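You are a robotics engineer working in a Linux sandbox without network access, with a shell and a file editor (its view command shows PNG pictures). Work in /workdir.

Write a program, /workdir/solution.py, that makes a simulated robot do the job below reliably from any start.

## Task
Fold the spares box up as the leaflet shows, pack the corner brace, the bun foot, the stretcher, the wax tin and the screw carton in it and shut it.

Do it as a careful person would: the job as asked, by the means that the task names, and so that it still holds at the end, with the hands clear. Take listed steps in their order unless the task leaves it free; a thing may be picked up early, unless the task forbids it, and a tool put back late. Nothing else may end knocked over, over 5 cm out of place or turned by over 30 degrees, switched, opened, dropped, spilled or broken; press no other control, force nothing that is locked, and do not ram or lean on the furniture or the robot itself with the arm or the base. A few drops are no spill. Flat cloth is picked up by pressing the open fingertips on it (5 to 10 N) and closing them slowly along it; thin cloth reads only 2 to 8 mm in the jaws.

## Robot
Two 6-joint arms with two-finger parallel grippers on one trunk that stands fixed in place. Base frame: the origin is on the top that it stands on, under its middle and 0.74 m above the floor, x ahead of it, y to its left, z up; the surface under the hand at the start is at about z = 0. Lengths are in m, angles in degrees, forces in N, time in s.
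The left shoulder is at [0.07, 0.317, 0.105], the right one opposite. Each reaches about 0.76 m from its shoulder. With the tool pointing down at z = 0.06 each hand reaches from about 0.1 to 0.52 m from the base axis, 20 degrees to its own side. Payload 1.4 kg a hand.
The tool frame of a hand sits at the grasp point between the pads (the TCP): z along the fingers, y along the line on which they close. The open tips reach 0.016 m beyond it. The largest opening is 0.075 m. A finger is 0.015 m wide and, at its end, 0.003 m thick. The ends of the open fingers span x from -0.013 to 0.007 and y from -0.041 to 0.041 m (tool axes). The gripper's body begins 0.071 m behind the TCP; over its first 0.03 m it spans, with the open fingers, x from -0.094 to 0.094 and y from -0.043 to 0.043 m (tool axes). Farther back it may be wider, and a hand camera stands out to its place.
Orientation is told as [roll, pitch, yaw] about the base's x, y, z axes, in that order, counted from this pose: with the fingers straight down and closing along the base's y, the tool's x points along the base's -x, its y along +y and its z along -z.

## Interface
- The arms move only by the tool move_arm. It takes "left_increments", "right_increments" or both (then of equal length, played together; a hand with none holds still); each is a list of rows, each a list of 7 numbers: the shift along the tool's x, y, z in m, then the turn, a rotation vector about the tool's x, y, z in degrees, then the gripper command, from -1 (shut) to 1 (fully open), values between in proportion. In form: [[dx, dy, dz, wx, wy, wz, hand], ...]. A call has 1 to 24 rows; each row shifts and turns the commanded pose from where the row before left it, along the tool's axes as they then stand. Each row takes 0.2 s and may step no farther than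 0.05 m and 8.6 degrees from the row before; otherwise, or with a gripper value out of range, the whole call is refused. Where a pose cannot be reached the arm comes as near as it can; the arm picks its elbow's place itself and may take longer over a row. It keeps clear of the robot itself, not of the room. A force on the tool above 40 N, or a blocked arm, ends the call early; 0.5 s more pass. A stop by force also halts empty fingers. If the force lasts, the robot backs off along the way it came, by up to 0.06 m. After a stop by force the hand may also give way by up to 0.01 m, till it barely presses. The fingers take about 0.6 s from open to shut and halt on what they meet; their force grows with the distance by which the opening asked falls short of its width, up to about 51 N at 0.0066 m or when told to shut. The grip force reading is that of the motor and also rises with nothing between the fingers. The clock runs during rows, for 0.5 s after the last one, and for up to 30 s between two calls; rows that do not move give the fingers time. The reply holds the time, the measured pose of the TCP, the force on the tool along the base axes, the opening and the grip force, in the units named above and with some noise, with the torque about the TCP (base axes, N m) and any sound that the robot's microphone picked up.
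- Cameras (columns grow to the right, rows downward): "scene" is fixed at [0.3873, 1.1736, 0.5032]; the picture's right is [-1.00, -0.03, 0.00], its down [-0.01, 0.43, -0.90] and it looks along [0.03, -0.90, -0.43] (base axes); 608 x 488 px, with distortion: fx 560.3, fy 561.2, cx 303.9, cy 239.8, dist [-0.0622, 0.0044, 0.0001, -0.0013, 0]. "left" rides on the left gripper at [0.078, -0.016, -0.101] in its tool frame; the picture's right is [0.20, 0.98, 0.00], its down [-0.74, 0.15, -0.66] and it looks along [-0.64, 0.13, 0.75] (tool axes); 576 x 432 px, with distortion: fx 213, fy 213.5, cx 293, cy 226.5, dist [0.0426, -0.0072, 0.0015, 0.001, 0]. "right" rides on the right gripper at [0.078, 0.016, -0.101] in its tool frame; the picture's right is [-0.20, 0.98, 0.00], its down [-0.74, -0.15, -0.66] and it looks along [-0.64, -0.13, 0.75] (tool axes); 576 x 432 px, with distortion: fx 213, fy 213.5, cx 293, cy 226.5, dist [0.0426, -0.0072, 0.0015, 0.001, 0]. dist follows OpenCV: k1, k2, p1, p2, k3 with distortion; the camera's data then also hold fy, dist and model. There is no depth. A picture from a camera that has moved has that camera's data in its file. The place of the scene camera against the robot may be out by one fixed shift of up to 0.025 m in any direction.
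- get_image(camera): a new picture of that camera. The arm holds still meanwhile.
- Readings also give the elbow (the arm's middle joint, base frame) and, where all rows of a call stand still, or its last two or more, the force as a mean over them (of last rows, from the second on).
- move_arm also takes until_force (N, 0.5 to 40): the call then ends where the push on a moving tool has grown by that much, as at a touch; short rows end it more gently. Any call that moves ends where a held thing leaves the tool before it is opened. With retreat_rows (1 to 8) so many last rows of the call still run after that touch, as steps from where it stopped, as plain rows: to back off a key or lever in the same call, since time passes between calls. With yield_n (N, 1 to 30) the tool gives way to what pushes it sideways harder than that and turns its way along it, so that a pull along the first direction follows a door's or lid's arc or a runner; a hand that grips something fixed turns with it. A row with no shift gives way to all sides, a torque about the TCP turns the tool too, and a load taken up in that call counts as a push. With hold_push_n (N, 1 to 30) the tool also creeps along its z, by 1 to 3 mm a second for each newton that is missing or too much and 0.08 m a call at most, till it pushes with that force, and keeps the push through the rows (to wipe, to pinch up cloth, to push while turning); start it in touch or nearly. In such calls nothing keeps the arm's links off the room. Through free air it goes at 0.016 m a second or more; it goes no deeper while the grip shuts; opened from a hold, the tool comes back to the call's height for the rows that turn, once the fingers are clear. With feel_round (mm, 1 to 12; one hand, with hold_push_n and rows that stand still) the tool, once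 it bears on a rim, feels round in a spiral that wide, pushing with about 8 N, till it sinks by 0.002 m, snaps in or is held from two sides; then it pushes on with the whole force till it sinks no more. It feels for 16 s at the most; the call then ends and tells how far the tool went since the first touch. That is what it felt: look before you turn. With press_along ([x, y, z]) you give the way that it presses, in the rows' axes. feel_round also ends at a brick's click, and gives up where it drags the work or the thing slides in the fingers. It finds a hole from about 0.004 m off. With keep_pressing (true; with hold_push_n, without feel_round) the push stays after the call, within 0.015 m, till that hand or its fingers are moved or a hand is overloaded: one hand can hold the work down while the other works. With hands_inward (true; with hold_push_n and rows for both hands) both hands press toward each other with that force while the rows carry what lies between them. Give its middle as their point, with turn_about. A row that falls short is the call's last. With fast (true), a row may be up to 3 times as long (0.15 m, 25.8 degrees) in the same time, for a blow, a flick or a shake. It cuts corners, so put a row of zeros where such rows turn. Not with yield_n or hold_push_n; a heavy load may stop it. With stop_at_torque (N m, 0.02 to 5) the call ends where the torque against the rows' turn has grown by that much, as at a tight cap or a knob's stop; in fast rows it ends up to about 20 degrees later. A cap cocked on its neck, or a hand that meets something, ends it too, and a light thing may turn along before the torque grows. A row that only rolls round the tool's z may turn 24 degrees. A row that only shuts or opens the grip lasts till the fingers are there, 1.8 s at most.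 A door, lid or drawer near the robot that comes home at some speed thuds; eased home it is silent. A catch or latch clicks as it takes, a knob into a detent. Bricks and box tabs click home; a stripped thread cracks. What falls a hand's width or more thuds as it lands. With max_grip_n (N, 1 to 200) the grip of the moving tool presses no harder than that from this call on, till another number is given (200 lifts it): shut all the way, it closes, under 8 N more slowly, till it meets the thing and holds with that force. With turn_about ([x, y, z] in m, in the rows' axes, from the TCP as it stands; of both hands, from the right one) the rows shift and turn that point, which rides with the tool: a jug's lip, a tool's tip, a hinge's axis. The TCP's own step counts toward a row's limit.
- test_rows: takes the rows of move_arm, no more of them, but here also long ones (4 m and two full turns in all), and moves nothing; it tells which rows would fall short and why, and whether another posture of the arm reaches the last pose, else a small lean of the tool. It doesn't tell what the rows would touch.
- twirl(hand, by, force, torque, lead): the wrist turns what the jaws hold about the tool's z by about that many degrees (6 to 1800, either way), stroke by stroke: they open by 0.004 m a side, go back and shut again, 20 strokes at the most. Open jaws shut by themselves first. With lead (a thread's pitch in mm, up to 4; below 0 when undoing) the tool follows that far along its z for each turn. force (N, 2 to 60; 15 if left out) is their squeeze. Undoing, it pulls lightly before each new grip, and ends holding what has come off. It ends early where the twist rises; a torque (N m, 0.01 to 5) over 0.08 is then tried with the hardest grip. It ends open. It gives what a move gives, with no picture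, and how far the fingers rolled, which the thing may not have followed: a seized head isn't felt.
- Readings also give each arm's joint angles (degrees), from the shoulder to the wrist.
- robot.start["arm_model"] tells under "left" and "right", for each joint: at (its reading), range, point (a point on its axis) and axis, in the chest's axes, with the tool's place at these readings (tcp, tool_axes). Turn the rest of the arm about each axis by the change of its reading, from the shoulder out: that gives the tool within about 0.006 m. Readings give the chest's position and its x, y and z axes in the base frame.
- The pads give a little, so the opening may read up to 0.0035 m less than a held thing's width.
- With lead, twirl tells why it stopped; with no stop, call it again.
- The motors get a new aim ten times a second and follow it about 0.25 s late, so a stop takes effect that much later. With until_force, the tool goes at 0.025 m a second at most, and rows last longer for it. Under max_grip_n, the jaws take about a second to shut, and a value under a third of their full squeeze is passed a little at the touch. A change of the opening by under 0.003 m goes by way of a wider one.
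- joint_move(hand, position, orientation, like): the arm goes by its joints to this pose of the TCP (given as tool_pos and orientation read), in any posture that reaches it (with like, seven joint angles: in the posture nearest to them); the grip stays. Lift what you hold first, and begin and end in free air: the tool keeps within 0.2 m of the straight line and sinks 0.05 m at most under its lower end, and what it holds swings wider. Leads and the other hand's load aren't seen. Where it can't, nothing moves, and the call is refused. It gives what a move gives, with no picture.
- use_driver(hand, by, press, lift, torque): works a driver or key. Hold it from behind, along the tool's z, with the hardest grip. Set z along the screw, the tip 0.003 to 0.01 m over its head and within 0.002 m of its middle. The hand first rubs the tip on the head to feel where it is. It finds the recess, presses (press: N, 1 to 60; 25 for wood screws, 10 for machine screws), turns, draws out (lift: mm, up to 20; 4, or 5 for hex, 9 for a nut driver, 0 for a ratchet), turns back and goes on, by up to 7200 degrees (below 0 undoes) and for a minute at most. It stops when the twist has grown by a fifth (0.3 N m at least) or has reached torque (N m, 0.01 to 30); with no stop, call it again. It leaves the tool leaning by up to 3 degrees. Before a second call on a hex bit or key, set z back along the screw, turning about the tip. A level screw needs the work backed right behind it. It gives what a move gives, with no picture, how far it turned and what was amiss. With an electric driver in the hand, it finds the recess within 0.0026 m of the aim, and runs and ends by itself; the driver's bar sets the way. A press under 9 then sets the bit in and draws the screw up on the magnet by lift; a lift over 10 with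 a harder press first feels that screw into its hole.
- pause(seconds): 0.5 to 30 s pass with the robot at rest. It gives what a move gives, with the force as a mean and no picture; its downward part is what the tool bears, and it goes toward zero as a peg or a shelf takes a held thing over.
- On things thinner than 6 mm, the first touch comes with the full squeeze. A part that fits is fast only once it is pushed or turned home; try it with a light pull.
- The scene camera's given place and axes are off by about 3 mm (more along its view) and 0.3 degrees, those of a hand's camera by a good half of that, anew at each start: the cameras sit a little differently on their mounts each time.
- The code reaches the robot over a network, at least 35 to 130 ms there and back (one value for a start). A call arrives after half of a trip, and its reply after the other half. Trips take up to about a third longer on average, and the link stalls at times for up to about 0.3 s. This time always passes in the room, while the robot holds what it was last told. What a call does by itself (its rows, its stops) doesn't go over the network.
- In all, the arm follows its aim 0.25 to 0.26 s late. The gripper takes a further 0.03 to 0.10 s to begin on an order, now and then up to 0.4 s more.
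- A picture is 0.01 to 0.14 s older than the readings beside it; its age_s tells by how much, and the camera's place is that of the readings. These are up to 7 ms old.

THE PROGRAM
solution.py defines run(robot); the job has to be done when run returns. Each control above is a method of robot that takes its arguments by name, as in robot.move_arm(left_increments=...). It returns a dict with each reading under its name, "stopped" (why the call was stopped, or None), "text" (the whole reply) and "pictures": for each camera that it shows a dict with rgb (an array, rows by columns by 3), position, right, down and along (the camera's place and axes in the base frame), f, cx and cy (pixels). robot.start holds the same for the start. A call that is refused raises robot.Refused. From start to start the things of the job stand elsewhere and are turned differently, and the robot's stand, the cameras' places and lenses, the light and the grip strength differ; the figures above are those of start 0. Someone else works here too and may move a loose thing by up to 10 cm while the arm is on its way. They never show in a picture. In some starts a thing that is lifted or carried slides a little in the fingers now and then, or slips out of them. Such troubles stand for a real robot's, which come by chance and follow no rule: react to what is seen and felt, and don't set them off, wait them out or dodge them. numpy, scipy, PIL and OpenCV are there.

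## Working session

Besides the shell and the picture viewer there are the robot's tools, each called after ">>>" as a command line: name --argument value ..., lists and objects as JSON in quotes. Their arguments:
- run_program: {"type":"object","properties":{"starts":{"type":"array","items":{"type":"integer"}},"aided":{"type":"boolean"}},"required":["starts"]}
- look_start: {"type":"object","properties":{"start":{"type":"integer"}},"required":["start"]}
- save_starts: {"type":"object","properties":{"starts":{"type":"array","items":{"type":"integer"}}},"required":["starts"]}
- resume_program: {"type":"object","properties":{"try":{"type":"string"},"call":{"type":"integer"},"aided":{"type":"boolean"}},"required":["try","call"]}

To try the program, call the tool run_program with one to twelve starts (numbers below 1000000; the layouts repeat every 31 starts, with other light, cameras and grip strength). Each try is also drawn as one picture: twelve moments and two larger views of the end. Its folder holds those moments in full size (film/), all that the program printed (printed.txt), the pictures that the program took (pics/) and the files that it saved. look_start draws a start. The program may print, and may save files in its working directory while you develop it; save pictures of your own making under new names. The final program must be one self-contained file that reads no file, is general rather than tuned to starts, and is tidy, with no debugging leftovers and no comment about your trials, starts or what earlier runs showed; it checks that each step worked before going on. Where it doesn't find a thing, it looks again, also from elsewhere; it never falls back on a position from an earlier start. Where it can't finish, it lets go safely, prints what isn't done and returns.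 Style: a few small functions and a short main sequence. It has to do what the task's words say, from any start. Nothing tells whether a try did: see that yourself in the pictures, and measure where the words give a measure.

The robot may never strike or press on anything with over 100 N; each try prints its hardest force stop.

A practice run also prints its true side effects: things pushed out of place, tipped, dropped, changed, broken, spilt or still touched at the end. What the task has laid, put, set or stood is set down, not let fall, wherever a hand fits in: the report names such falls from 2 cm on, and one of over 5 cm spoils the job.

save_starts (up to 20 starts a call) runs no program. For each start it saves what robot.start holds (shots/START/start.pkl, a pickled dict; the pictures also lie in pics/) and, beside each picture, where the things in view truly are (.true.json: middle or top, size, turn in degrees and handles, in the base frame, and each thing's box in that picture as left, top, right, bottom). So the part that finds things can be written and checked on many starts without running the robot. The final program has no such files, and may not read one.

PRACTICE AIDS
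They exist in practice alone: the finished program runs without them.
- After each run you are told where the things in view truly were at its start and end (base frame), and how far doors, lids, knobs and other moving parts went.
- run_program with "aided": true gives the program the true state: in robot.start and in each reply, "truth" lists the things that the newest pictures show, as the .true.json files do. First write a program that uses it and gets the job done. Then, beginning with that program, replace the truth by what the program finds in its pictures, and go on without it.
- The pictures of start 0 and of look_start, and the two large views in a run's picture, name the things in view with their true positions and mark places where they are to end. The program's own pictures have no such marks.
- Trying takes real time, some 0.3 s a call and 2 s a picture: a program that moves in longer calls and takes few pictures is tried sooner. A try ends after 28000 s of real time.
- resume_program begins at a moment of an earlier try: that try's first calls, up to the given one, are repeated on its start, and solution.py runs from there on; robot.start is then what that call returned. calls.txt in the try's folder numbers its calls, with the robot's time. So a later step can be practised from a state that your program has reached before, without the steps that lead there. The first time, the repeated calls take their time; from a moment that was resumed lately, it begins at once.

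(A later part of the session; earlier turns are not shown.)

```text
truly, at the end (base frame, m): spares box middle [0.369, 0.292, 0.002], turned 142.0 degrees; spares box inside top [0.368, 0.291, 0.003], turned 142.0 degrees; spares box lid middle [0.366, 0.289, 0.049], turned to 92.2 degrees (shut 90.0, open 0.0); spares box back wall middle [0.317, 0.226, 0.027], turned to 90.5 degrees (shut 90.0, open 0.0); spares box right back ear middle [0.261, 0.274, 0.027], turned to 90.2 degrees (shut 90.0, open 0.0); spares box right lid wing middle [0.293, 0.349, 0.029], turned to 96.0 degrees (shut 90.0, open 0.0); spares box right side middle [0.289, 0.355, 0.027], turned to 89.5 degrees (shut 90.0, open 0.0); spares box wall top middle [0.419, 0.356, 0.053], turned to 84.7 degrees (shut 90.0, open 0.0); spares box lid flap middle [0.412, 0.347, 0.025], turned to 99.3 degrees (shut 90.0, open 0.0); spares box inner wall middle [0.416, 0.353, 0.028], turned to 94.5 degrees (shut 90.0, open 0.0); spares box front wall middle [0.421, 0.359, 0.027], turned to 89.5 degrees (shut 90.0, open 0.0); spares box left lid wing middle [0.444, 0.23, 0.029], turned to 87.9 degrees (shut 90.0, open 0.0); spares box left side middle [0.449, 0.23, 0.027], turned to 89.5 degrees (shut 90.0, open 0.0); tape measure middle [0.198, -0.071, 0.019], turned -49.0 degrees; leaflet middle [0.569, 0.069, 0.133], turned -133.0 degrees
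truly, parts that move: spares box right side turns from 90 (shut) to 0 (open) degrees: 0 at the start, 0 to 142.5 on the way, 89.5 at the end; spares box right back ear turns from 90 (shut) to 0 (open) degrees: 0 at the start, -17.4 to 167.1 on the way, 90.2 at the end; spares box right front ear turns from 90 (shut) to 0 (open) degrees: -0 at the start, -17.4 to 136.7 on the way, 89.6 at the end; spares box right lid wing turns from 90 (shut) to 0 (open) degrees: 0 at the start, 0 to 167.5 on the way, 96 at the end; spares box back wall turns from 90 (shut) to 0 (open) degrees: -0 at the start, -3.5 to 90.5 on the way, 90.5 at the end; spares box front wall turns from 90 (shut) to 0 (open) degrees: -0 at the start, -0.5 to 90.6 on the way, 89.5 at the end; spares box wall top turns from 90 (shut) to 0 (open) degrees: -0 at the start, -1.7 to 90.3 on the way, 84.7 at the end; spares box lid turns from 90 (shut) to 0 (open) degrees: 0 at the start, -0.5 to 92.2 on the way, 92.2 at the end
|0@0 |1@64 (-35,12,180) LS=83 |2@96 pick SC:l s0 l0 w40 CARRY[269. 198.   1.]->[264. 199.   1.] |3@123 (35,12,0) RS=82 |4@153 ((30,-245,100,25),25,(-90,10)) LFE=79 |5@169 ((30,-245,100,25),0,(90,0)) RFE=78/None |6@180 ((50,-262,100,35),0,(-90,10)) !190 ['left: row 3 (row 3: the arm would meet the other arm; short by 0.006 m and 5.0 degrees)']
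Trying again: the left arm fell short (out of reach).
LBE=4 ((50,-262,100,35),0,(-90,0)) LBE=88 |7@217 ((30,-245,125,25),25,(90,0)) RBE=90 |8@233 (-35,0,0) IW=48 |9@266 ((30,-245,125,25),) !291 ['heard: click, click']
FW=88 |10@296 pick STR:l s0 l0 w19 |11@313 pick CB:l s0 l0 w36 |12@330 <screw carton 337 err[ 0. -0.] 2 s0.49 t0> pick SC:r s0 l-12 w42 |13@351 pick BF:l s0 l0 w51 |14@369 pick WT:r s0 l0 w50 |15@388 CARRY[265. 426.  -1.]->[269. 422.  -2.] |16@400 (0,0,180) LW=61/64.1 |17@425 (15,12,0) RW=92/96.2 |18@460 (-35,12,180) FLA=98 |19@490 CARRY[271. 197.   3.]->[274. 200.   3.] |20@500 (-90,50) BW=89 LID=92 DONE 524 1319.0 cpu136

start 7: the program ran to its end; ended at 1570 s after 626 calls; force stops 0; side effects: none; picture: runs/095_start7/film.png
truly, at the start (base frame, m): spares box middle [0.272, 0.232, 0.002], turned 137.0 degrees; corner brace middle [0.436, 0.483, 0.016], turned -46.0 degrees; spares box inside top [0.27, 0.231, 0.003], turned 137.0 degrees; bun foot middle [0.519, 0.321, 0.014], turned -175.0 degrees; stretcher middle [0.592, 0.538, 0.011], turned -115.0 degrees; wax tin middle [0.362, -0.236, 0.011], turned 0.0 degrees; screw carton middle [0.283, -0.177, 0.013], turned -105.0 degrees; spares box right front ear middle [0.253, 0.399, 0.002], turned to -0.0 degrees (shut 90.0, open 0.0); tape measure middle [0.128, -0.141, 0.019], turned -49.0 degrees; spares box left lid wing middle [0.209, -0.007, 0.002], turned to 0.0 degrees (shut 90.0, open 0.0); spares box right side middle [0.178, 0.319, 0.002], turned to 0.0 degrees (shut 90.0, open 0.0); leaflet middle [0.513, 0.01, 0.133], turned -135.0 degrees; spares box inner wall middle [0.385, 0.354, 0.002], turned to -0.0 degrees (shut 90.0, open 0.0); spares box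 wall top middle [0.366, 0.334, 0.002], turned to -0.0 degrees (shut 90.0, open 0.0); spares box left back ear middle [0.29, 0.066, 0.002], turned to 0.0 degrees (shut 90.0, open 0.0); spares box front wall middle [0.346, 0.312, 0.002], turned to -0.0 degrees (shut 90.0, open 0.0)
truly, at the end (base frame, m): spares box inside top [0.366, 0.283, 0.003], turned 142.0 degrees; spares box lid middle [0.365, 0.281, 0.049], turned to 92.1 degrees (shut 90.0, open 0.0); spares box back wall middle [0.316, 0.218, 0.027], turned to 90.5 degrees (shut 90.0, open 0.0); spares box right back ear middle [0.261, 0.266, 0.027], turned to 91.4 degrees (shut 90.0, open 0.0); spares box right lid wing middle [0.29, 0.342, 0.029], turned to 92.8 degrees (shut 90.0, open 0.0); spares box right side middle [0.287, 0.347, 0.027], turned to 89.6 degrees (shut 90.0, open 0.0); spares box wall top middle [0.417, 0.348, 0.053], turned to 81.3 degrees (shut 90.0, open 0.0); spares box lid flap middle [0.41, 0.34, 0.025], turned to 99.4 degrees (shut 90.0, open 0.0); spares box inner wall middle [0.415, 0.345, 0.029], turned to 97.8 degrees (shut 90.0, open 0.0); spares box front wall middle [0.419, 0.351, 0.027], turned to 89.5 degrees (shut 90.0, open 0.0); spares box left lid wing middle [0.443, 0.223, 0.029], turned to 87.9 degrees (shut 90.0, open 0.0); spares box left side middle [0.448, 0.222, 0.027], turned to 89.6 degrees (shut 90.0, open 0.0); tape measure middle [0.128, -0.141, 0.019], turned -49.0 degrees; leaflet middle [0.513, 0.01, 0.133], turned -135.0 degrees
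truly, parts that move: spares box right front ear turns from 90 (shut) to 0 (open) degrees: -0 at the start, -6.8 to 135.9 on the way, 89.6 at the end; spares box left lid wing turns from 90 (shut) to 0 (open) degrees: 0 at the start, 0 to 115.9 on the way, 87.9 at the end; spares box right side turns from 90 (shut) to 0 (open) degrees: 0 at the start, 0 to 137.9 on the way, 89.6 at the end; spares box inner wall turns from 90 (shut) to 0 (open) degrees: -0 at the start, -0 to 124 on the way, 97.8 at the end; spares box wall top turns from 90 (shut) to 0 (open) degrees: -0 at the start, -2.7 to 87.5 on the way, 81.3 at the end; spares box left back ear turns from 90 (shut) to 0 (open) degrees: 0 at the start, -18.2 to 165.7 on the way, 91 at the end; spares box front wall turns from 90 (shut) to 0 (open) degrees: -0 at the start, -0.2 to 94.1 on the way, 89.5 at the end; spares box back wall turns from 90 (shut) to 0 (open) degrees: -0 at the start, -1.8 to 90.5 on the way, 90.5 at the end
|0@0 |1@65 (15,-10,180) LS=85 |2@97 pick CB:l s0 l0 w36 pick BF:l s0 l0 w51 CARRY[271. 197.   3.]->[269. 194.   3.] |3@141 (35,22,0) RS=76 Trying again: the right side stands at only 76 degrees.
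(15,22,0) RS=82 |4@187 ((30,-245,125,25),25,(-90,0)) LFE=80 |5@203 ((30,-245,125,25),0,(90,0)) RFE=77 |6@214 ((50,-262,100,35),0,(-90,10)) LBE=85 Trying again: the left back ear stands at only 85 degrees.
((30,-245,100,25),0,(-90,0)) LBE=87/90.1 |7@255 ((30,-245,100,25),25,(90,12)) RBE=91 |8@266 CARRY[306. 185.  -1.]->[307. 185.  -1.] (0,12,0) IW=49 |9@308 ((30,-245,125,25),) Trying again: the inner wall didn't roll in.
FW=37/39.2 IW=60 ((30,-245,100,25),) Trying again: the inner wall didn't roll in.
FW=45 IW=55/59.8 ((-10,-230,140,25),) !387 ['heard: click, click']
FW=90 |10@392 pick STR:l s0 l0 w19 |11@410 pick CB:l s0 l0 w36 |12@427 pick SC:r s0 l-12 w42 |13@448 pick BF:l s0 l0 w51 |14@468 pick WT:r s0 l0 w50 |15@487 CARRY[265. 426.  -1.]->[271. 423.  -3.] |16@499 (0,0,180) LW=59/64.4 |17@524 (15,12,0) RW=93 |18@558 (-35,12,180) FLA=99 |19@592 CARRY[271. 197.   3.]->[270. 193.   4.] |20@602 (90,50) BW=94/90.5 LID=87/92.1 DONE 626 1569.6 cpu160

start 8: the program ran to its end; ended at 1396 s after 548 calls; force stops 1, the hardest at 40 N; side effects: none; picture: runs/095_start8/film.png
truly, at the start (base frame, m): spares box middle [0.312, 0.323, 0.002], turned 110.0 degrees; corner brace middle [0.466, 0.571, 0.016], turned -135.0 degrees; spares box inside top [0.311, 0.323, 0.003], turned 110.0 degrees; bun foot middle [0.541, 0.486, 0.014], turned -129.0 degrees; stretcher middle [0.636, 0.578, 0.011], turned -128.0 degrees; wax tin middle [0.279, -0.311, 0.011], turned -177.0 degrees; screw carton middle [0.345, -0.181, 0.013], turned -76.0 degrees; spares box right back ear middle [0.166, 0.404, 0.002], turned to 0.0 degrees (shut 90.0, open 0.0); spares box right side middle [0.268, 0.442, 0.002], turned to 0.0 degrees (shut 90.0, open 0.0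); spares box right lid wing middle [0.068, 0.357, 0.002], turned to 0.0 degrees (shut 90.0, open 0.0); tape measure middle [0.198, -0.071, 0.019], turned -49.0 degrees; spares box right front ear middle [0.371, 0.481, 0.002], turned to -0.0 degrees (shut 90.0, open 0.0); spares box back wall middle [0.21, 0.285, 0.002], turned to -0.0 degrees (shut 90.0, open 0.0); spares box lid middle [0.112, 0.248, 0.002], turned to 0.0 degrees (shut 90.0, open 0.0); spares box front wall middle [0.415, 0.362, 0.002], turned to -0.0 degrees (shut 90.0, open 0.0); spares box wall top middle [0.442, 0.372, 0.002], turned to -0.0 degrees (shut 90.0, open 0.0)
truly, at the end (base frame, m): spares box middle [0.381, 0.193, 0.002], turned 131.0 degrees; corner brace middle [0.443, 0.191, 0.019], turned 131.0 degrees; spares box inside top [0.38, 0.192, 0.003], turned 131.0 degrees; bun foot middle [0.377, 0.252, 0.017], turned -47.0 degrees; stretcher middle [0.339, 0.153, 0.014], turned 131.0 degrees; wax tin middle [0.371, 0.188, 0.014], turned -96.0 degrees; screw carton middle [0.408, 0.141, 0.016], turned 42.0 degrees; spares box wall top middle [0.442, 0.247, 0.053], turned to 84.8 degrees (shut 90.0, open 0.0); spares box inner wall middle [0.439, 0.244, 0.028], turned to 94.3 degrees (shut 90.0, open 0.0); spares box front wall middle [0.444, 0.249, 0.027], turned to 89.5 degrees (shut 90.0, open 0.0); spares box right side middle [0.314, 0.27, 0.027], turned to 89.4 degrees (shut 90.0, open 0.0); spares box left side middle [0.448, 0.116, 0.027], turned to 89.1 degrees (shut 90.0, open 0.0); spares box right back ear middle [0.272, 0.195, 0.027], turned to 89.1 degrees (shut 90.0, open 0.0); spares box left back ear middle [0.368, 0.084, 0.027], turned to 88.5 degrees (shut 90.0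, open 0.0); spares box back wall middle [0.302, 0.124, 0.017], turned to 36.2 degrees (shut 90.0, open 0.0); spares box lid middle [0.271, 0.097, 0.108], turned to 39.0 degrees (shut 90.0, open 0.0)
truly, parts that move: spares box right back ear turns from 90 (shut) to 0 (open) degrees: 0 at the start, -7.7 to 168.2 on the way, 89.1 at the end; spares box right side turns from 90 (shut) to 0 (open) degrees: 0 at the start, 0 to 138.3 on the way, 89.4 at the end; spares box right lid wing turns from 90 (shut) to 0 (open) degrees: 0 at the start, 0 to 158.8 on the way, 90.1 at the end; spares box right front ear turns from 90 (shut) to 0 (open) degrees: -0 at the start, -7.7 to 136.2 on the way, 89.6 at the end; spares box back wall turns from 90 (shut) to 0 (open) degrees: -0 at the start, -2.7 to 90.5 on the way, 36.2 at the end; spares box lid turns from 90 (shut) to 0 (open) degrees: 0 at the start, -0.5 to 92.1 on the way, 39 at the end; spares box front wall turns from 90 (shut) to 0 (open) degrees: -0 at the start, -0.7 to 90.8 on the way, 89.5 at the end; spares box wall top turns from 90 (shut) to 0 (open) degrees: -0 at the start, -2.3 to 90.4 on the way, 84.8 at the end
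|0@0 |1@67 (15,12,180) LS=82 |2@105 CARRY[269. 198.   1.]->[269. 198.   1.] |3@114 (35,12,0) RS=79 |4@144 ((30,-245,125,25),25,(-90,0)) LFE=79 |5@160 ((30,-245,125,25),0,(90,0)) RFE=79/None |6@171 ((50,-262,100,35),0,(-90,10)) LBE=93/90.1 |7@187 ((30,-245,125,25),25,(90,0)) RBE=89 |8@203 (0,12,0) IW=50 |9@237 ((30,-245,100,25),) !264 ['heard: click, click']
FW=88 |10@269 pick STR:l s0 l-12 w18 |11@286 pick CB:l s0 l0 w36 |12@303 pick SC:r s0 l0 w40 pick SC:l s0 l0 w40 |13@342 pick BF:l s0 l0 w50 |14@359 <wax tin 362 err[7. 0.] 0 s0.88 t0> pick WT:r s0 l0 w50 |15@378 CARRY[265. 426.  -1.]->[271. 421.  -2.] |16@390 (35,0,180) LW=63 |17@415 (15,12,0) RW=91 |18@446 (-35,12,180) FLA=97 |19@480 CARRY[271. 197.   3.]->[275. 202.   3.] |20@490 (-90,50) <box 514 err[-54.  49.] 8.7 s0.02> <box 514 err[-50.  51.] 8.9 s0.08> <box 514 err[-51.  51.] 8.4 s0.08> <box 514 err[-57.  -8.] -1.5 s0.27> <box 514 err[-58.  -8.] -1.2 s0.37> <box 514 err[-54.  -9.] -1.0 s0.37> BW=74/None LID=80/69.0 Trying again: the lid didn't stay shut.
<box 520 err[ -1. -21.] -0.0 s0.46> <box 522 err[-17. -17.] 9.7 s0.29> Trying again: the box has moved.
<box 528 err[ -1. -35.] -0.3 s0.55> <box 530 err[ -2. -31.] -2.6 s0.07> Trying again: the box has moved.
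<box 536 err[ -0. -36.] -0.4 s0.45> <box 539 err[  5. -41.] 2.1 s0.07> Trying again: the box has moved.
<box 545 err[  0. -37.] -0.6 s0.34> <box 545 err[  0. -37.] -0.7 s0.32> <box 548 err[  1. -41.] 1.1 s0.05> FAILED shut the lid the box has moved

start 11: the program ran to its end; ended at 885 s after 351 calls; force stops 3, the hardest at 40 N; side effects: spares lid is still touched; picture: runs/095_start11/film.png
truly, at the start (base frame, m): spares box middle [0.27, 0.351, 0.002], turned 157.0 degrees; corner brace middle [0.382, 0.618, 0.016], turned 133.0 degrees; spares box inside top [0.27, 0.35, 0.003], turned 157.0 degrees; bun foot middle [0.538, 0.541, 0.014], turned 51.0 degrees; stretcher middle [0.537, 0.691, 0.011], turned -36.0 degrees; wax tin middle [0.177, -0.201, 0.011], turned 173.0 degrees; screw carton middle [0.361, -0.128, 0.013], turned 165.0 degrees; spares box right front ear middle [0.197, 0.502, 0.002], turned to -0.0 degrees (shut 90.0, open 0.0); spares box right side middle [0.153, 0.401, 0.002], turned to 0.0 degrees (shut 90.0, open 0.0); spares box wall top middle [0.325, 0.479, 0.002], turned to -0.0 degrees (shut 90.0, open 0.0); spares box front wall middle [0.313, 0.452, 0.002], turned to -0.0 degrees (shut 90.0, open 0.0); spares box inner wall middle [0.336, 0.505, 0.002], turned to -0.0 degrees (shut 90.0, open 0.0); tape measure middle [0.198, -0.071, 0.019], turned -49.0 degrees; spares box right back ear middle [0.111, 0.3, 0.002], turned to 0.0 degrees (shut 90.0, open 0.0); spares box back wall middle [0.228, 0.25, 0.002], turned to -0.0 degrees (shut 90.0, open 0.0); spares box left front ear middle [0.43, 0.403, 0.002], turned to -0.0 degrees (shut 90.0, open 0.0)
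truly, at the end (base frame, m): spares box middle [0.333, 0.269, 0.002], turned 132.0 degrees; corner brace middle [0.382, 0.618, 0.016], turned 133.0 degrees; spares box inside top [0.332, 0.268, 0.003], turned 132.0 degrees; bun foot middle [0.538, 0.541, 0.014], turned 51.0 degrees; stretcher middle [0.537, 0.691, 0.011], turned -36.0 degrees; screw carton middle [0.361, -0.128, 0.013], turned 165.0 degrees; spares box lid middle [0.173, 0.127, 0.001], turned to 0.0 degrees (shut 90.0, open 0.0); spares box right side middle [0.26, 0.351, 0.026], turned to 71.0 degrees (shut 90.0, open 0.0); spares box lid flap middle [0.098, 0.06, 0.002], turned to 0.2 degrees (shut 90.0, open 0.0); spares box right front ear middle [0.342, 0.388, 0.035], turned to 79.9 degrees (shut 90.0, open 0.0); spares box left lid wing middle [0.248, 0.037, 0.002], turned to 0.4 degrees (shut 90.0, open 0.0); spares box right back ear middle [0.218, 0.278, 0.035], turned to 90.5 degrees (shut 90.0, open 0.0); spares box front wall middle [0.415, 0.342, 0.002], turned to -0.0 degrees (shut 90.0, open 0.0); spares box back wall middle [0.251, 0.196, 0.002], turned to -0.0 degrees (shut 90.0, open 0.0); spares box right lid wing middle [0.093, 0.212, 0.002], turned to 0.4 degrees (shut 90.0, open 0.0); tape measure middle [0.198, -0.071, 0.019], turned -49.0 degrees
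truly, parts that move: spares box right front ear turns from 90 (shut) to 0 (open) degrees: -0 at the start, -13.4 to 136.2 on the way, 79.9 at the end; spares box right side turns from 90 (shut) to 0 (open) degrees: 0 at the start, 0 to 141.1 on the way, 71 at the end; spares box wall top turns from 90 (shut) to 0 (open) degrees: -0 at the start, -1.1 to 7.1 on the way, 0.1 at the end; spares box front wall turns from 90 (shut) to 0 (open) degrees: -0 at the start, -0.6 to 1 on the way, -0 at the end; spares box inner wall turns from 90 (shut) to 0 (open) degrees: -0 at the start, -0 to 60.7 on the way, 29.5 at the end; spares box right back ear turns from 90 (shut) to 0 (open) degrees: 0 at the start, -13.4 to 167.4 on the way, 90.5 at the end; spares box back wall turns from 90 (shut) to 0 (open) degrees: -0 at the start, -4.3 to 0.8 on the way, -0 at the end; spares box left front ear turns from 90 (shut) to 0 (open) degrees: -0 at the start, -22.3 to 137 on the way, 77.2 at the end
|0@0 |1@64 (-35,0,180) LS=84 |2@100 CARRY[267. 202.   1.]->[262. 203.   1.] |3@109 (35,12,0) Trying again: the left arm fell short (stopped in row 1 (left hand): the force on the tool passed its limit at 40 N (the readings are from after the stop)).
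RS=42/35.2 (15,12,0) Trying again: the left arm fell short (stopped in row 3 (left hand): the force on the tool passed its limit at 40 N (the readings are from after the stop)).
RS=51 (35,12,0) RS=82 |4@170 ((30,-245,100,25),25,(-90,0)) LFE=80 |5@186 ((30,-245,100,25),0,(90,0)) RFE=79/None |6@197 ((50,-262,100,35),0,(-90,10)) LBE=87 |7@213 ((30,-245,125,25),25,(90,0)) RBE=90 |8@229 CARRY[266. 173.  -3.]->[266. 175.  -3.] (0,12,0) Trying again: the left arm fell short (stopped in row 2 (left hand): the force on the tool passed its limit at 40 N (the readings are from after the stop)).
IW=40/29.8 |9@263 ((30,-245,125,25),) Trying again: the inner wall didn't roll in.
FW=2 IW=19/None ((30,-245,100,25),) Trying again: the inner wall didn't roll in.
FW=1 IW=22/None ((50,-262,100,35),) Trying again: the inner wall didn't roll in.
FW=2 IW=20/None ((-10,-230,140,25),) Trying again: the inner wall didn't roll in.
FW=1 IW=27/None ((30,-245,125,25),) FAILED lock the front wall the inner wall didn't roll in

start 13: the program ran to its end; ended at 1497 s after 603 calls; force stops 1, the hardest at 40 N; side effects: none; picture: runs/095_start13/film.png
truly, at the start (base frame, m): spares box middle [0.358, 0.333, 0.002], turned 104.0 degrees; corner brace middle [0.701, 0.613, 0.016], turned -2.0 degrees; spares box inside top [0.356, 0.333, 0.003], turned 104.0 degrees; bun foot middle [0.611, 0.445, 0.014], turned 37.0 degrees; stretcher middle [0.586, 0.533, 0.011], turned -140.0 degrees; wax tin middle [0.384, -0.135, 0.011], turned -42.0 degrees; screw carton middle [0.151, -0.167, 0.013], turned 23.0 degrees; spares box right back ear middle [0.221, 0.43, 0.002], turned to 0.0 degrees (shut 90.0, open 0.0); spares box right side middle [0.327, 0.456, 0.002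], turned to 0.0 degrees (shut 90.0, open 0.0); tape measure middle [0.198, -0.071, 0.019], turned -49.0 degrees; spares box right lid wing middle [0.118, 0.393, 0.002], turned to 0.0 degrees (shut 90.0, open 0.0); spares box right front ear middle [0.434, 0.483, 0.002], turned to -0.0 degrees (shut 90.0, open 0.0); spares box back wall middle [0.251, 0.306, 0.002], turned to -0.0 degrees (shut 90.0, open 0.0); spares box lid middle [0.15, 0.281, 0.002], turned to 0.0 degrees (shut 90.0, open 0.0); spares box front wall middle [0.464, 0.36, 0.002], turned to -0.0 degrees (shut 90.0, open 0.0); spares box lid flap middle [0.053, 0.257, 0.002], turned to 0.0 degrees (shut 90.0, open 0.0)
truly, at the end (base frame, m): spares box lid middle [0.367, 0.293, 0.053], turned to 89.6 degrees (shut 90.0, open 0.0); spares box back wall middle [0.32, 0.229, 0.027], turned to 90.2 degrees (shut 90.0, open 0.0); spares box right back ear middle [0.264, 0.276, 0.027], turned to 90.6 degrees (shut 90.0, open 0.0); spares box right lid wing middle [0.291, 0.353, 0.033], turned to 89.9 degrees (shut 90.0, open 0.0); spares box right side middle [0.288, 0.357, 0.027], turned to 89.2 degrees (shut 90.0, open 0.0); spares box wall top middle [0.418, 0.362, 0.053], turned to 84.0 degrees (shut 90.0, open 0.0); spares box lid flap middle [0.412, 0.354, 0.032], turned to 99.6 degrees (shut 90.0, open 0.0); spares box inner wall middle [0.416, 0.359, 0.028], turned to 95.2 degrees (shut 90.0, open 0.0); spares box front wall middle [0.42, 0.365, 0.027], turned to 89.5 degrees (shut 90.0, open 0.0); spares box left lid wing middle [0.448, 0.237, 0.033], turned to 87.8 degrees (shut 90.0, open 0.0); spares box left side middle [0.452, 0.236, 0.027], turned to 89.2 degrees (shut 90.0, open 0.0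); tape measure middle [0.198, -0.071, 0.019], turned -49.0 degrees; leaflet middle [0.609, 0.148, 0.133], turned -131.0 degrees
truly, parts that move: spares box right back ear turns from 90 (shut) to 0 (open) degrees: 0 at the start, -21.7 to 168.4 on the way, 90.6 at the end; spares box right side turns from 90 (shut) to 0 (open) degrees: 0 at the start, 0 to 144.1 on the way, 89.2 at the end; spares box right lid wing turns from 90 (shut) to 0 (open) degrees: 0 at the start, 0 to 157 on the way, 89.9 at the end; spares box right front ear turns from 90 (shut) to 0 (open) degrees: -0 at the start, -21.8 to 136.4 on the way, 89.6 at the end; spares box back wall turns from 90 (shut) to 0 (open) degrees: -0 at the start, -4.3 to 90.5 on the way, 90.2 at the end; spares box lid turns from 90 (shut) to 0 (open) degrees: 0 at the start, -0.5 to 89.6 on the way, 89.6 at the end; spares box front wall turns from 90 (shut) to 0 (open) degrees: -0 at the start, -0.6 to 90.7 on the way, 89.5 at the end; spares box lid flap turns from 90 (shut) to 0 (open) degrees: 0 at the start, 0 to 172 on the way, 99.6 at the end
|0@0 |1@65 (35,-10,180) Trying again: the left arm fell short (stopped in row 2 (left hand): the force on the tool passed its limit at 40 N (the readings are from after the stop)).
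LS=40 (-35,22,180) LS=84 |2@114 CARRY[269. 207.   2.]->[266. 209.   2.] |3@123 (35,22,0) RS=83 |4@157 ((30,-245,125,25),25,(-90,10)) LFE=80 |5@173 ((30,-245,125,25),0,(90,0)) RFE=82/None |6@184 ((50,-262,100,35),0,(-90,10)) !194 ['left: row 3 (row 3: the arm would meet the other arm; short by 0.004 m and 3.0 degrees)']
Trying again: the left arm fell short (out of reach).
LBE=5/1.9 ((50,-262,100,35),0,(-90,0)) LBE=89 |7@222 ((30,-245,125,25),25,(90,0)) RBE=91 |8@238 (0,12,0) IW=53/49.9 |9@271 ((30,-245,125,25),) !296 ['heard: click, click']
FW=88 |10@301 pick STR:l s0 l0 w19 Trying again: it slipped from the fingers.
|11@317 pick CB:l s0 l24 w36 pick CB:l s0 l0 w36 |12@352 pick SC:r s0 l0 w40 pick SC:l s0 l0 w40 |13@390 pick BF:l s0 l0 w51 |14@407 pick WT:r s0 l0 w50 pick WT:l s0 l0 w50 <wax tin 444 err[-14.  -4.] 0 s0.42 t34> <wax tin 444 err[-6.  4.] 0 s0.40 t34> <wax tin 463 err[-13.  -4.] 0 s0.40 t34> Trying again: the wax tin is nowhere to be seen.
|15@469 CARRY[265. 426.  -1.]->[267. 420.  -2.] |16@479 (-15,0,180) LW=62 |17@504 (15,12,0) RW=91 |18@534 (-35,12,180) FLA=100 |19@569 CARRY[271. 197.   3.]->[272. 202.   4.] |20@579 (-90,50) BW=91 LID=88 DONE 603 1496.9 cpu150

start 15: the program ran to its end; ended at 975 s after 400 calls; force stops 1, the hardest at 40 N; side effects: none; picture: runs/095_start15/film.png
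truly, at the start (base frame, m): spares box middle [0.333, 0.366, 0.002], turned 154.0 degrees; corner brace middle [0.617, 0.5, 0.016], turned -49.0 degrees; spares box inside top [0.332, 0.364, 0.003], turned 154.0 degrees; bun foot middle [0.583, 0.408, 0.014], turned 30.0 degrees; stretcher middle [0.548, 0.682, 0.011], turned -18.0 degrees; wax tin middle [0.346, -0.122, 0.011], turned -17.0 degrees; screw carton middle [0.142, -0.221, 0.013], turned 114.0 degrees; spares box right front ear middle [0.265, 0.52, 0.002], turned to -0.0 degrees (shut 90.0, open 0.0); spares box right side middle [0.218, 0.421, 0.002], turned to 0.0 degrees (shut 90.0, open 0.0); spares box right back ear middle [0.171, 0.322, 0.002], turned to 0.0 degrees (shut 90.0, open 0.0); tape measure middle [0.198, -0.071, 0.019], turned -49.0 degrees; spares box front wall middle [0.38, 0.465, 0.002], turned to -0.0 degrees (shut 90.0, open 0.0); spares box wall top middle [0.392, 0.491, 0.002], turned to -0.0 degrees (shut 90.0, open 0.0); spares box inner wall middle [0.405, 0.517, 0.002], turned to -0.0 degrees (shut 90.0, open 0.0); spares box back wall middle [0.285, 0.267, 0.002], turned to -0.0 degrees (shut 90.0, open 0.0); spares box right lid wing middle [0.133, 0.22, 0.002], turned to 0.0 degrees (shut 90.0, open 0.0)
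truly, at the end (base frame, m): spares box middle [0.356, 0.278, 0.002], turned 132.0 degrees; corner brace middle [0.411, 0.272, 0.019], turned -48.0 degrees; spares box inside top [0.355, 0.277, 0.003], turned 132.0 degrees; bun foot middle [0.583, 0.408, 0.014], turned 30.0 degrees; stretcher middle [0.306, 0.238, 0.014], turned -48.0 degrees; wax tin middle [0.346, -0.122, 0.011], turned -17.0 degrees; screw carton middle [0.293, -0.203, 0.013], turned -1.0 degrees; spares box lid middle [0.197, 0.135, 0.002], turned to -0.1 degrees (shut 90.0, open 0.0); spares box right lid wing middle [0.116, 0.219, 0.002], turned to 0.3 degrees (shut 90.0, open 0.0); spares box right back ear middle [0.247, 0.279, 0.027], turned to 90.3 degrees (shut 90.0, open 0.0); spares box back wall middle [0.274, 0.205, 0.002], turned to 0.1 degrees (shut 90.0, open 0.0); spares box lid flap middle [0.122, 0.068, 0.002], turned to 0.2 degrees (shut 90.0, open 0.0); spares box left back ear middle [0.344, 0.169, 0.027], turned to 87.8 degrees (shut 90.0, open 0.0); spares box left lid wing middle [0.272, 0.046, 0.002], turned to 0.2 degrees (shut 90.0, open 0.0); spares box right side middle [0.288, 0.354, 0.027], turned to 89.1 degrees (shut 90.0, open 0.0); tape measure middle [0.198, -0.071, 0.019], turned -49.0 degrees
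truly, parts that move: spares box right front ear turns from 90 (shut) to 0 (open) degrees: -0 at the start, -12.7 to 136.6 on the way, 89.6 at the end; spares box right side turns from 90 (shut) to 0 (open) degrees: 0 at the start, 0 to 140.7 on the way, 89.1 at the end; spares box right back ear turns from 90 (shut) to 0 (open) degrees: 0 at the start, -12.7 to 167.9 on the way, 90.3 at the end; spares box front wall turns from 90 (shut) to 0 (open) degrees: -0 at the start, -0.4 to 92.2 on the way, 89.4 at the end; spares box wall top turns from 90 (shut) to 0 (open) degrees: -0 at the start, -2.2 to 88.8 on the way, 85.9 at the end; spares box inner wall turns from 90 (shut) to 0 (open) degrees: -0 at the start, -0 to 122.5 on the way, 93.3 at the end; spares box back wall turns from 90 (shut) to 0 (open) degrees: -0 at the start, -2.9 to 6.8 on the way, 0.1 at the end; spares box right lid wing turns from 90 (shut) to 0 (open) degrees: 0 at the start, 0 to 0.3 on the way, 0.3 at the end
|0@0 |1@63 (15,0,180) LS=84 |2@96 CARRY[269. 198.   1.]->[267. 198.   2.] |3@105 (35,12,0) RS=82 |4@135 ((30,-245,125,25),25,(-90,10)) LFE=78 |5@151 ((30,-245,125,25),0,(90,0)) RFE=78/None |6@162 ((50,-262,100,35),0,(-90,10)) LBE=88 |7@178 ((30,-245,125,25),25,(90,0)) RBE=90 |8@194 (0,12,0) Trying again: the left arm fell short (stopped in row 2 (left hand): the force on the tool passed its limit at 40 N (the readings are from after the stop)).
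IW=30 (-15,12,0) IW=50 |9@238 ((30,-245,125,25),) !263 ['heard: click, click']
FW=88 |10@268 <stretcher 272 err[7. 2.] -1 s0.63 t0> pick STR:l s0 l12 w18 |11@286 pick CB:l s0 l12 w36 pick CB:l s0 l0 w36 |12@321 !329 ["right: row 10 (row 10: the arm would meet the robot's body; short by 0.006 m and 0.0 degrees)"]
Trying again: the right arm fell short (out of reach).
!342 ["right: row 9 (row 9: the arm would meet the robot's body; short by 0.003 m and 0.0 degrees)"]
Trying again: the right arm fell short (out of reach).
!356 ["right: row 10 (row 10: the arm would meet the robot's body; short by 0.004 m and 0.0 degrees)"]
Trying again: the right arm fell short (out of reach).
!369 ["right: row 10 (row 10: the arm would meet the robot's body; short by 0.007 m and 0.0 degrees)"]
Trying again: the right arm fell short (out of reach).
!373 ["right: row 1 (row 1: the arm would meet the robot's body; short by 0.006 m and 0.0 degrees)"]
<screw carton 379 err[33. 38.] -2 s0.37 t7> <screw carton 379 err[21.  9.] -1 s0.33 t7> <screw carton 383 err[32. 11.] 6 s0.33 t8> !384 ['heard: thud']
<screw carton 386 err[-5. -2.] -6 s0.34 t0> FAILED pack the screw carton the screw carton is nowhere to be seen

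start 16: the program ran to its end; ended at 1551 s after 604 calls; force stops 0; side effects: none; picture: runs/095_start16/film.png
truly, at the start (base frame, m): spares box middle [0.327, 0.323, 0.002], turned 136.0 degrees; corner brace middle [0.432, 0.62, 0.016], turned 57.0 degrees; spares box inside top [0.326, 0.322, 0.003], turned 136.0 degrees; bun foot middle [0.573, 0.447, 0.014], turned -69.0 degrees; stretcher middle [0.664, 0.566, 0.011], turned 175.0 degrees; wax tin middle [0.131, -0.165, 0.011], turned 68.0 degrees; screw carton middle [0.336, -0.186, 0.013], turned 56.0 degrees; spares box right side middle [0.236, 0.412, 0.002], turned to 0.0 degrees (shut 90.0, open 0.0); spares box right front ear middle [0.313, 0.49, 0.002], turned to -0.0 degrees (shut 90.0, open 0.0); spares box right back ear middle [0.16, 0.333, 0.002], turned to 0.0 degrees (shut 90.0, open 0.0); tape measure middle [0.198, -0.071, 0.019], turned -49.0 degrees; spares box front wall middle [0.404, 0.401, 0.002], turned to -0.0 degrees (shut 90.0, open 0.0); spares box wall top middle [0.424, 0.422, 0.002], turned to -0.0 degrees (shut 90.0, open 0.0); spares box right lid wing middle [0.091, 0.249, 0.002], turned to 0.0 degrees (shut 90.0, open 0.0); spares box inner wall middle [0.444, 0.442, 0.002], turned to -0.0 degrees (shut 90.0, open 0.0); spares box back wall middle [0.25, 0.244, 0.002], turned to -0.0 degrees (shut 90.0, open 0.0)
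truly, at the end (base frame, m): spares box lid middle [0.378, 0.309, 0.049], turned to 92.1 degrees (shut 90.0, open 0.0); spares box right lid wing middle [0.304, 0.371, 0.029], turned to 93.3 degrees (shut 90.0, open 0.0); spares box right side middle [0.301, 0.376, 0.027], turned to 89.6 degrees (shut 90.0, open 0.0); spares box right front ear middle [0.375, 0.421, 0.027], turned to 89.6 degrees (shut 90.0, open 0.0); spares box right back ear middle [0.273, 0.296, 0.027], turned to 91.1 degrees (shut 90.0, open 0.0); spares box wall top middle [0.431, 0.376, 0.053], turned to 80.6 degrees (shut 90.0, open 0.0); spares box lid flap middle [0.424, 0.367, 0.025], turned to 99.3 degrees (shut 90.0, open 0.0); spares box inner wall middle [0.429, 0.373, 0.029], turned to 98.4 degrees (shut 90.0, open 0.0); spares box front wall middle [0.433, 0.378, 0.027], turned to 89.5 degrees (shut 90.0, open 0.0); spares box back wall middle [0.328, 0.247, 0.027], turned to 90.5 degrees (shut 90.0, open 0.0); spares box left lid wing middle [0.455, 0.249, 0.029], turned to 87.9 degrees (shut 90.0, open 0.0); spares box left side middle [0.46, 0.249, 0.027], turned to 89.5 degrees (shut 90.0, open 0.0); leaflet middle [0.553, 0.127, 0.133], turned -147.0 degrees; tape measure middle [0.198, -0.071, 0.019], turned -49.0 degrees
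truly, parts that move: spares box right side turns from 90 (shut) to 0 (open) degrees: 0 at the start, 0 to 142 on the way, 89.6 at the end; spares box right front ear turns from 90 (shut) to 0 (open) degrees: -0 at the start, -15.9 to 136.2 on the way, 89.6 at the end; spares box right back ear turns from 90 (shut) to 0 (open) degrees: 0 at the start, -15.8 to 169.4 on the way, 91.1 at the end; spares box front wall turns from 90 (shut) to 0 (open) degrees: -0 at the start, -0.3 to 90.7 on the way, 89.5 at the end; spares box wall top turns from 90 (shut) to 0 (open) degrees: -0 at the start, -2.6 to 87.8 on the way, 80.6 at the end; spares box right lid wing turns from 90 (shut) to 0 (open) degrees: 0 at the start, 0 to 162.9 on the way, 93.3 at the end; spares box inner wall turns from 90 (shut) to 0 (open) degrees: -0 at the start, -0.2 to 127.5 on the way, 98.4 at the end; spares box back wall turns from 90 (shut) to 0 (open) degrees: -0 at the start, -4.6 to 90.5 on the way, 90.5 at the end
|0@0 |1@63 (35,0,180) LS=83 |2@99 CARRY[261. 181.   1.]->[254. 180.   1.] |3@108 (35,12,0) RS=82 |4@139 ((30,-245,125,25),25,(-90,10)) LFE=80 |5@155 ((30,-245,125,25),0,(90,0)) RFE=78/None |6@166 ((50,-262,100,35),0,(-90,0)) LBE=90 |7@182 CARRY[285. 181.  -4.]->[283. 177.  -4.] ((50,-262,100,35),25,(90,-12)) RBE=89 |8@209 (0,12,0) IW=48/51.1 |9@246 ((30,-245,125,25),) Trying again: the inner wall didn't roll in.
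FW=48/41.4 IW=52/62.1 ((-10,-230,140,25),) Trying again: the inner wall didn't roll in.
FW=45/40.9 IW=58/65.2 ((50,-262,100,35),) !327 ['heard: click, click']
FW=88 |10@332 pick STR:l s0 l12 w18 |11@351 pick CB:l s0 l12 w36 |12@369 pick SC:r s0 l-12 w43 |13@389 pick BF:l s0 l0 w51 |14@408 !414 ["right: row 9 (row 9: the arm would meet the robot's body; short by 0.004 m and 0.0 degrees)"]
Trying again: the right arm fell short (out of reach).
pick WT:r s0 l0 w50 pick WT:l s0 l0 w51 |15@459 CARRY[265. 426.  -1.]->[271. 419.  -3.] |16@469 (35,0,180) LW=62 |17@500 (15,12,0) RW=93 |18@531 (-35,12,180) FLA=98 |19@561 CARRY[271. 197.   3.]->[271. 198.   3.] |20@571 CARRY[269. 227.   2.]->[269. 223.   2.] (90,50) BW=88/None LID=92 DONE 604 1550.5 cpu174

start 25: the program ran to its end; ended at 910 s after 363 calls; force stops 0; side effects: spares lid is still touched; picture: runs/095_start25/film.png
truly, at the start (base frame, m): spares box middle [0.315, 0.393, 0.002], turned 175.0 degrees; corner brace middle [0.381, 0.616, 0.016], turned 173.0 degrees; spares box inside top [0.314, 0.391, 0.003], turned 175.0 degrees; bun foot middle [0.552, 0.462, 0.014], turned 127.0 degrees; stretcher middle [0.649, 0.529, 0.011], turned -13.0 degrees; wax tin middle [0.375, -0.265, 0.011], turned 153.0 degrees; screw carton middle [0.276, -0.019, 0.013], turned 86.0 degrees; spares box right front ear middle [0.198, 0.514, 0.002], turned to -0.0 degrees (shut 90.0, open 0.0); spares box right side middle [0.188, 0.404, 0.002], turned to 0.0 degrees (shut 90.0, open 0.0); spares box wall top middle [0.327, 0.531, 0.002], turned to -0.0 degrees (shut 90.0, open 0.0); spares box front wall middle [0.324, 0.502, 0.002], turned to -0.0 degrees (shut 90.0, open 0.0); spares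 box inner wall middle [0.329, 0.559, 0.002], turned to -0.0 degrees (shut 90.0, open 0.0); tape measure middle [0.198, -0.071, 0.019], turned -49.0 degrees; spares box right back ear middle [0.178, 0.295, 0.002], turned to 0.0 degrees (shut 90.0, open 0.0); spares box back wall middle [0.305, 0.284, 0.002], turned to -0.0 degrees (shut 90.0, open 0.0); spares box left front ear middle [0.451, 0.491, 0.002], turned to -0.0 degrees (shut 90.0, open 0.0)
truly, at the end (base frame, m): spares box middle [0.365, 0.286, 0.002], turned 133.0 degrees; corner brace middle [0.381, 0.616, 0.016], turned 173.0 degrees; spares box inside top [0.364, 0.285, 0.003], turned 133.0 degrees; bun foot middle [0.379, -0.095, 0.014], turned 22.0 degrees; stretcher middle [0.649, 0.529, 0.011], turned -13.0 degrees; wax tin middle [0.375, -0.265, 0.011], turned 153.0 degrees; screw carton middle [0.289, -0.113, 0.013], turned 15.0 degrees; spares box lid middle [0.208, 0.141, 0.001], turned to 0.0 degrees (shut 90.0, open 0.0); spares box right side middle [0.293, 0.365, 0.027], turned to 77.2 degrees (shut 90.0, open 0.0); spares box lid flap middle [0.134, 0.073, 0.002], turned to 0.3 degrees (shut 90.0, open 0.0); spares box right front ear middle [0.376, 0.403, 0.033], turned to 77.7 degrees (shut 90.0, open 0.0); spares box left lid wing middle [0.284, 0.053, 0.002], turned to 0.2 degrees (shut 90.0, open 0.0); spares box right back ear middle [0.253, 0.29, 0.033], turned to 90.6 degrees (shut 90.0, open 0.0); spares box inner wall middle [0.448, 0.362, 0.071], turned to 55.4 degrees (shut 90.0, open 0.0); spares box front wall middle [0.439, 0.354, 0.022], turned to 52.2 degrees (shut 90.0, open 0.0); spares box wall top middle [0.452, 0.366, 0.045], turned to 1.0 degrees (shut 90.0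, open 0.0)
truly, parts that move: spares box right front ear turns from 90 (shut) to 0 (open) degrees: -0 at the start, -18 to 136.8 on the way, 77.7 at the end; spares box right side turns from 90 (shut) to 0 (open) degrees: 0 at the start, 0 to 142.8 on the way, 77.2 at the end; spares box wall top turns from 90 (shut) to 0 (open) degrees: -0 at the start, -2.7 to 10.4 on the way, 1 at the end; spares box front wall turns from 90 (shut) to 0 (open) degrees: -0 at the start, -0.4 to 92.8 on the way, 52.2 at the end; spares box inner wall turns from 90 (shut) to 0 (open) degrees: -0 at the start, -0.1 to 111 on the way, 55.4 at the end; spares box right back ear turns from 90 (shut) to 0 (open) degrees: 0 at the start, -18 to 169.1 on the way, 90.6 at the end; spares box back wall turns from 90 (shut) to 0 (open) degrees: -0 at the start, -2.4 to 6.4 on the way, -0 at the end; spares box left front ear turns from 90 (shut) to 0 (open) degrees: -0 at the start, -17 to 137 on the way, 78.4 at the end
|0@0 |1@62 (35,-10,180) LS=83 |2@93 pick SC:r s0 l0 w40 pick BF:l s0 l0 w51 CARRY[269. 207.   2.]->[264. 207.   3.] |3@139 (35,22,0) RS=82 |4@169 ((30,-245,125,25),25,(-90,10)) LFE=80 |5@185 ((30,-245,125,25),0,(90,0)) RFE=79/None |6@196 ((50,-262,100,35),0,(-90,10)) LBE=88 |7@212 ((30,-245,125,25),25,(90,0)) RBE=91 |8@228 (0,12,0) IW=45/50.1 |9@261 ((30,-245,100,25),) Trying again: the inner wall didn't roll in.
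FW=53/44.4 IW=47/61.4 ((30,-245,125,25),) Trying again: the inner wall didn't roll in.
FW=54/50.5 IW=50/58.8 ((-10,-230,140,25),) Trying again: the inner wall didn't roll in.
FW=50/43.4 IW=52/62.5 ((30,-245,100,25),) Trying again: the inner wall didn't roll in.
FW=58/51.6 IW=45/57.4 ((30,-245,125,25),) FAILED lock the front wall the inner wall didn't roll in

start 26: the program ran to its end; ended at 573 s after 236 calls; force stops 0; side effects: spares lid is still touched; picture: runs/095_start26/film.png
truly, at the start (base frame, m): spares box middle [0.364, 0.357, 0.002], turned 103.0 degrees; corner brace middle [0.454, 0.599, 0.016], turned 90.0 degrees; spares box inside top [0.362, 0.356, 0.003], turned 103.0 degrees; bun foot middle [0.61, 0.49, 0.014], turned -96.0 degrees; wax tin middle [0.261, -0.162, 0.011], turned 124.0 degrees; screw carton middle [0.39, -0.174, 0.013], turned 179.0 degrees; spares box right back ear middle [0.229, 0.455, 0.002], turned to 0.0 degrees (shut 90.0, open 0.0); spares box right side middle [0.335, 0.48, 0.002], turned to 0.0 degrees (shut 90.0, open 0.0); spares box right lid wing middle [0.126, 0.421, 0.002], turned to 0.0 degrees (shut 90.0, open 0.0); tape measure middle [0.198, -0.071, 0.019], turned -49.0 degrees; spares box back wall middle [0.257, 0.332, 0.002], turned to -0.0 degrees (shut 90.0, open 0.0); spares box lid middle [0.155, 0.308, 0.002], turned to 0.0 degrees (shut 90.0, open 0.0); spares box lid flap middle [0.058, 0.285, 0.002], turned to 0.0 degrees (shut 90.0, open 0.0); spares box front wall middle [0.471, 0.382, 0.002], turned to -0.0 degrees (shut 90.0, open 0.0); spares box wall top middle [0.499, 0.388, 0.002], turned to -0.0 degrees (shut 90.0, open 0.0); spares box inner wall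 middle [0.527, 0.395, 0.002], turned to -0.0 degrees (shut 90.0, open 0.0)
truly, at the end (base frame, m): spares box middle [0.368, 0.291, 0.002], turned 136.0 degrees; corner brace middle [0.454, 0.599, 0.016], turned 90.0 degrees; spares box inside top [0.367, 0.289, 0.003], turned 136.0 degrees; bun foot middle [0.61, 0.49, 0.014], turned -96.0 degrees; stretcher middle [0.715, 0.59, 0.011], turned 17.0 degrees; wax tin middle [0.261, -0.162, 0.011], turned 124.0 degrees; screw carton middle [0.39, -0.174, 0.013], turned 179.0 degrees; spares box right front ear middle [0.374, 0.407, 0.031], turned to 77.4 degrees (shut 90.0, open 0.0); spares box lid middle [0.218, 0.138, 0.001], turned to 0.1 degrees (shut 90.0, open 0.0); spares box lid flap middle [0.148, 0.066, 0.002], turned to 0.2 degrees (shut 90.0, open 0.0); spares box left lid wing middle [0.299, 0.053, 0.002], turned to 0.2 degrees (shut 90.0, open 0.0); spares box wall top middle [0.465, 0.39, 0.002], turned to -0.0 degrees (shut 90.0, open 0.0); spares box front wall middle [0.445, 0.369, 0.002], turned to 0.6 degrees (shut 90.0, open 0.0); spares box inner wall middle [0.485, 0.41, 0.002], turned to -0.0 degrees (shut 90.0, open 0.0); spares box right side middle [0.293, 0.364, 0.027], turned to 81.7 degrees (shut 90.0, open 0.0); spares box back wall middle [0.291, 0.212, 0.002], turned to -0.1 degrees (shut 90.0, open 0.0)
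truly, parts that move: spares box right back ear turns from 90 (shut) to 0 (open) degrees: 0 at the start, -12.9 to 0.4 on the way, 0.2 at the end; spares box right side turns from 90 (shut) to 0 (open) degrees: 0 at the start, 0 to 140.8 on the way, 81.7 at the end; spares box right lid wing turns from 90 (shut) to 0 (open) degrees: 0 at the start, 0 to 0.1 on the way, 0.1 at the end; spares box back wall turns from 90 (shut) to 0 (open) degrees: -0 at the start, -3.2 to 0.3 on the way, -0.1 at the end; spares box lid turns from 90 (shut) to 0 (open) degrees: 0 at the start, 0 to 2.4 on the way, 0.1 at the end; spares box lid flap turns from 90 (shut) to 0 (open) degrees: 0 at the start, 0 to 0.2 on the way, 0.2 at the end; spares box front wall turns from 90 (shut) to 0 (open) degrees: -0 at the start, -0 to 0.8 on the way, 0.6 at the end; spares box wall top turns from 90 (shut) to 0 (open) degrees: -0 at the start, -0 to -0 on the way, -0 at the end
|0@0 <screw carton 59 err[ 23. -23.] -75 s0.36 t0> |1@65 (0,-10,180) LS=82 |2@97 CARRY[269. 201.   3.]->[266. 204.   2.] |3@106 (35,12,0) RS=82 |4@140 ((30,-245,125,25),25,(-90,10)) LFE=78 |5@156 ((30,-245,125,25),0,(90,0)) RFE=2/77.5 Trying again: the right front ear stands at only 2 degrees.
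((30,-245,125,25),0,(90,-12)) Trying again: the fingers missed the card.
RFE=2/77.5 ((30,-245,125,25),0,(90,12)) Trying again: the fingers missed the card.
RFE=2/77.5 ((30,-245,125,25),25,(90,0)) Trying again: the fingers missed the card.
RFE=2/77.5 ((30,-245,125,25),25,(90,-12)) FAILED turn the right front ear in the fingers missed the card

start 30: the program ran to its end; ended at 1026 s after 411 calls; force stops 1, the hardest at 40 N; side effects: none; picture: runs/095_start30/film.png
truly, at the start (base frame, m): spares box middle [0.276, 0.364, 0.002], turned 102.0 degrees; corner brace middle [0.552, 0.332, 0.016], turned -142.0 degrees; spares box inside top [0.274, 0.364, 0.003], turned 102.0 degrees; bun foot middle [0.515, 0.511, 0.014], turned -27.0 degrees; stretcher middle [0.741, 0.518, 0.011], turned -17.0 degrees; wax tin middle [0.396, -0.152, 0.011], turned 177.0 degrees; screw carton middle [0.275, -0.23, 0.013], turned 127.0 degrees; spares box right back ear middle [0.143, 0.466, 0.002], turned to 0.0 degrees (shut 90.0, open 0.0); spares box right side middle [0.25, 0.489, 0.002], turned to 0.0 degrees (shut 90.0, open 0.0); spares box right lid wing middle [0.039, 0.434, 0.002], turned to 0.0 degrees (shut 90.0, open 0.0); tape measure middle [0.198, -0.071, 0.019], turned -49.0 degrees; spares box right front ear middle [0.357, 0.511, 0.002], turned to -0.0 degrees (shut 90.0, open 0.0); spares box back wall middle [0.169, 0.342, 0.002], turned to -0.0 degrees (shut 90.0, open 0.0); spares box lid middle [0.066, 0.32, 0.002], turned to 0.0 degrees (shut 90.0, open 0.0); spares box front wall middle [0.384, 0.387, 0.002], turned to -0.0 degrees (shut 90.0, open 0.0); spares box wall top middle [0.412, 0.393, 0.002], turned to -0.0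 degrees (shut 90.0, open 0.0)
truly, at the end (base frame, m): spares box middle [0.342, 0.282, 0.002], turned 136.0 degrees; corner brace middle [0.371, -0.018, 0.016], turned 76.0 degrees; spares box inside top [0.341, 0.281, 0.003], turned 136.0 degrees; bun foot middle [0.515, 0.511, 0.014], turned -27.0 degrees; stretcher middle [0.758, 0.56, 0.011], turned -42.0 degrees; wax tin middle [0.396, -0.152, 0.011], turned 177.0 degrees; tape measure middle [0.198, -0.071, 0.019], turned -49.0 degrees; spares box left lid wing middle [0.275, 0.044, 0.002], turned to 0.3 degrees (shut 90.0, open 0.0); spares box front wall middle [0.401, 0.343, 0.027], turned to 89.4 degrees (shut 90.0, open 0.0); spares box wall top middle [0.399, 0.34, 0.053], turned to 85.9 degrees (shut 90.0, open 0.0); spares box inner wall middle [0.396, 0.338, 0.028], turned to 93.3 degrees (shut 90.0, open 0.0); spares box lid flap middle [0.124, 0.056, 0.002], turned to 0.3 degrees (shut 90.0, open 0.0); leaflet middle [0.606, 0.161, 0.133], turned -137.0 degrees; spares box lid middle [0.193, 0.128, 0.002], turned to 0.4 degrees (shut 90.0, open 0.0); spares box left back ear middle [0.338, 0.172, 0.028], turned to 86.8 degrees (shut 90.0, open 0.0)
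truly, parts that move: spares box right back ear turns from 90 (shut) to 0 (open) degrees: 0 at the start, -16.3 to 166.5 on the way, 90.6 at the end; spares box right side turns from 90 (shut) to 0 (open) degrees: 0 at the start, 0 to 142.1 on the way, 89.2 at the end; spares box right lid wing turns from 90 (shut) to 0 (open) degrees: 0 at the start, 0 to 0.3 on the way, 0.3 at the end; spares box right front ear turns from 90 (shut) to 0 (open) degrees: -0 at the start, -16.3 to 136.4 on the way, 89.6 at the end; spares box back wall turns from 90 (shut) to 0 (open) degrees: -0 at the start, -3.6 to 6.7 on the way, -0.5 at the end; spares box lid turns from 90 (shut) to 0 (open) degrees: 0 at the start, 0 to 2.8 on the way, 0.4 at the end; spares box front wall turns from 90 (shut) to 0 (open) degrees: -0 at the start, -0.7 to 93.4 on the way, 89.4 at the end; spares box wall top turns from 90 (shut) to 0 (open) degrees: -0 at the start, -2.7 to 88.9 on the way, 85.9 at the end
|0@0 |1@62 (-15,0,180) LS=82 |2@94 pick CB:l s0 l0 w36 CARRY[272. 203.   3.]->[266. 205.   2.] |3@123 (35,22,0) RS=82 |4@155 ((30,-245,125,25),25,(-90,0)) LFE=80 |5@171 ((30,-245,125,25),0,(90,0)) RFE=78/None |6@182 ((50,-262,100,35),0,(-90,10)) LBE=88 |7@198 ((30,-245,100,25),25,(90,12)) RBE=92 |8@214 CARRY[263. 183.   1.]->[267. 187.   1.] (0,12,0) IW=51 |9@260 ((30,-245,125,25),) Trying again: the inner wall didn't roll in.
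FW=40 IW=58/62.0 ((30,-245,100,25),) Trying again: the inner wall didn't roll in.
FW=48/44.1 IW=53/61.2 ((-10,-230,140,25),) !339 ['heard: click, click']
FW=87 |10@344 <stretcher 349 err[1. 8.] 1 s0.63 t0> Trying again: the stretcher isn't gripped right.
<stretcher 363 err[-0.  8.] 1 s0.61 t0> Trying again: the stretcher isn't gripped right.
Trying again: the stretcher isn't gripped right.
<stretcher 391 err[-5.  5.] -0 s0.71 t0> Trying again: the stretcher isn't gripped right.
<stretcher 408 err[-2.  8.] -0 s0.66 t0> FAILED pack the stretcher the stretcher isn't gripped right
```

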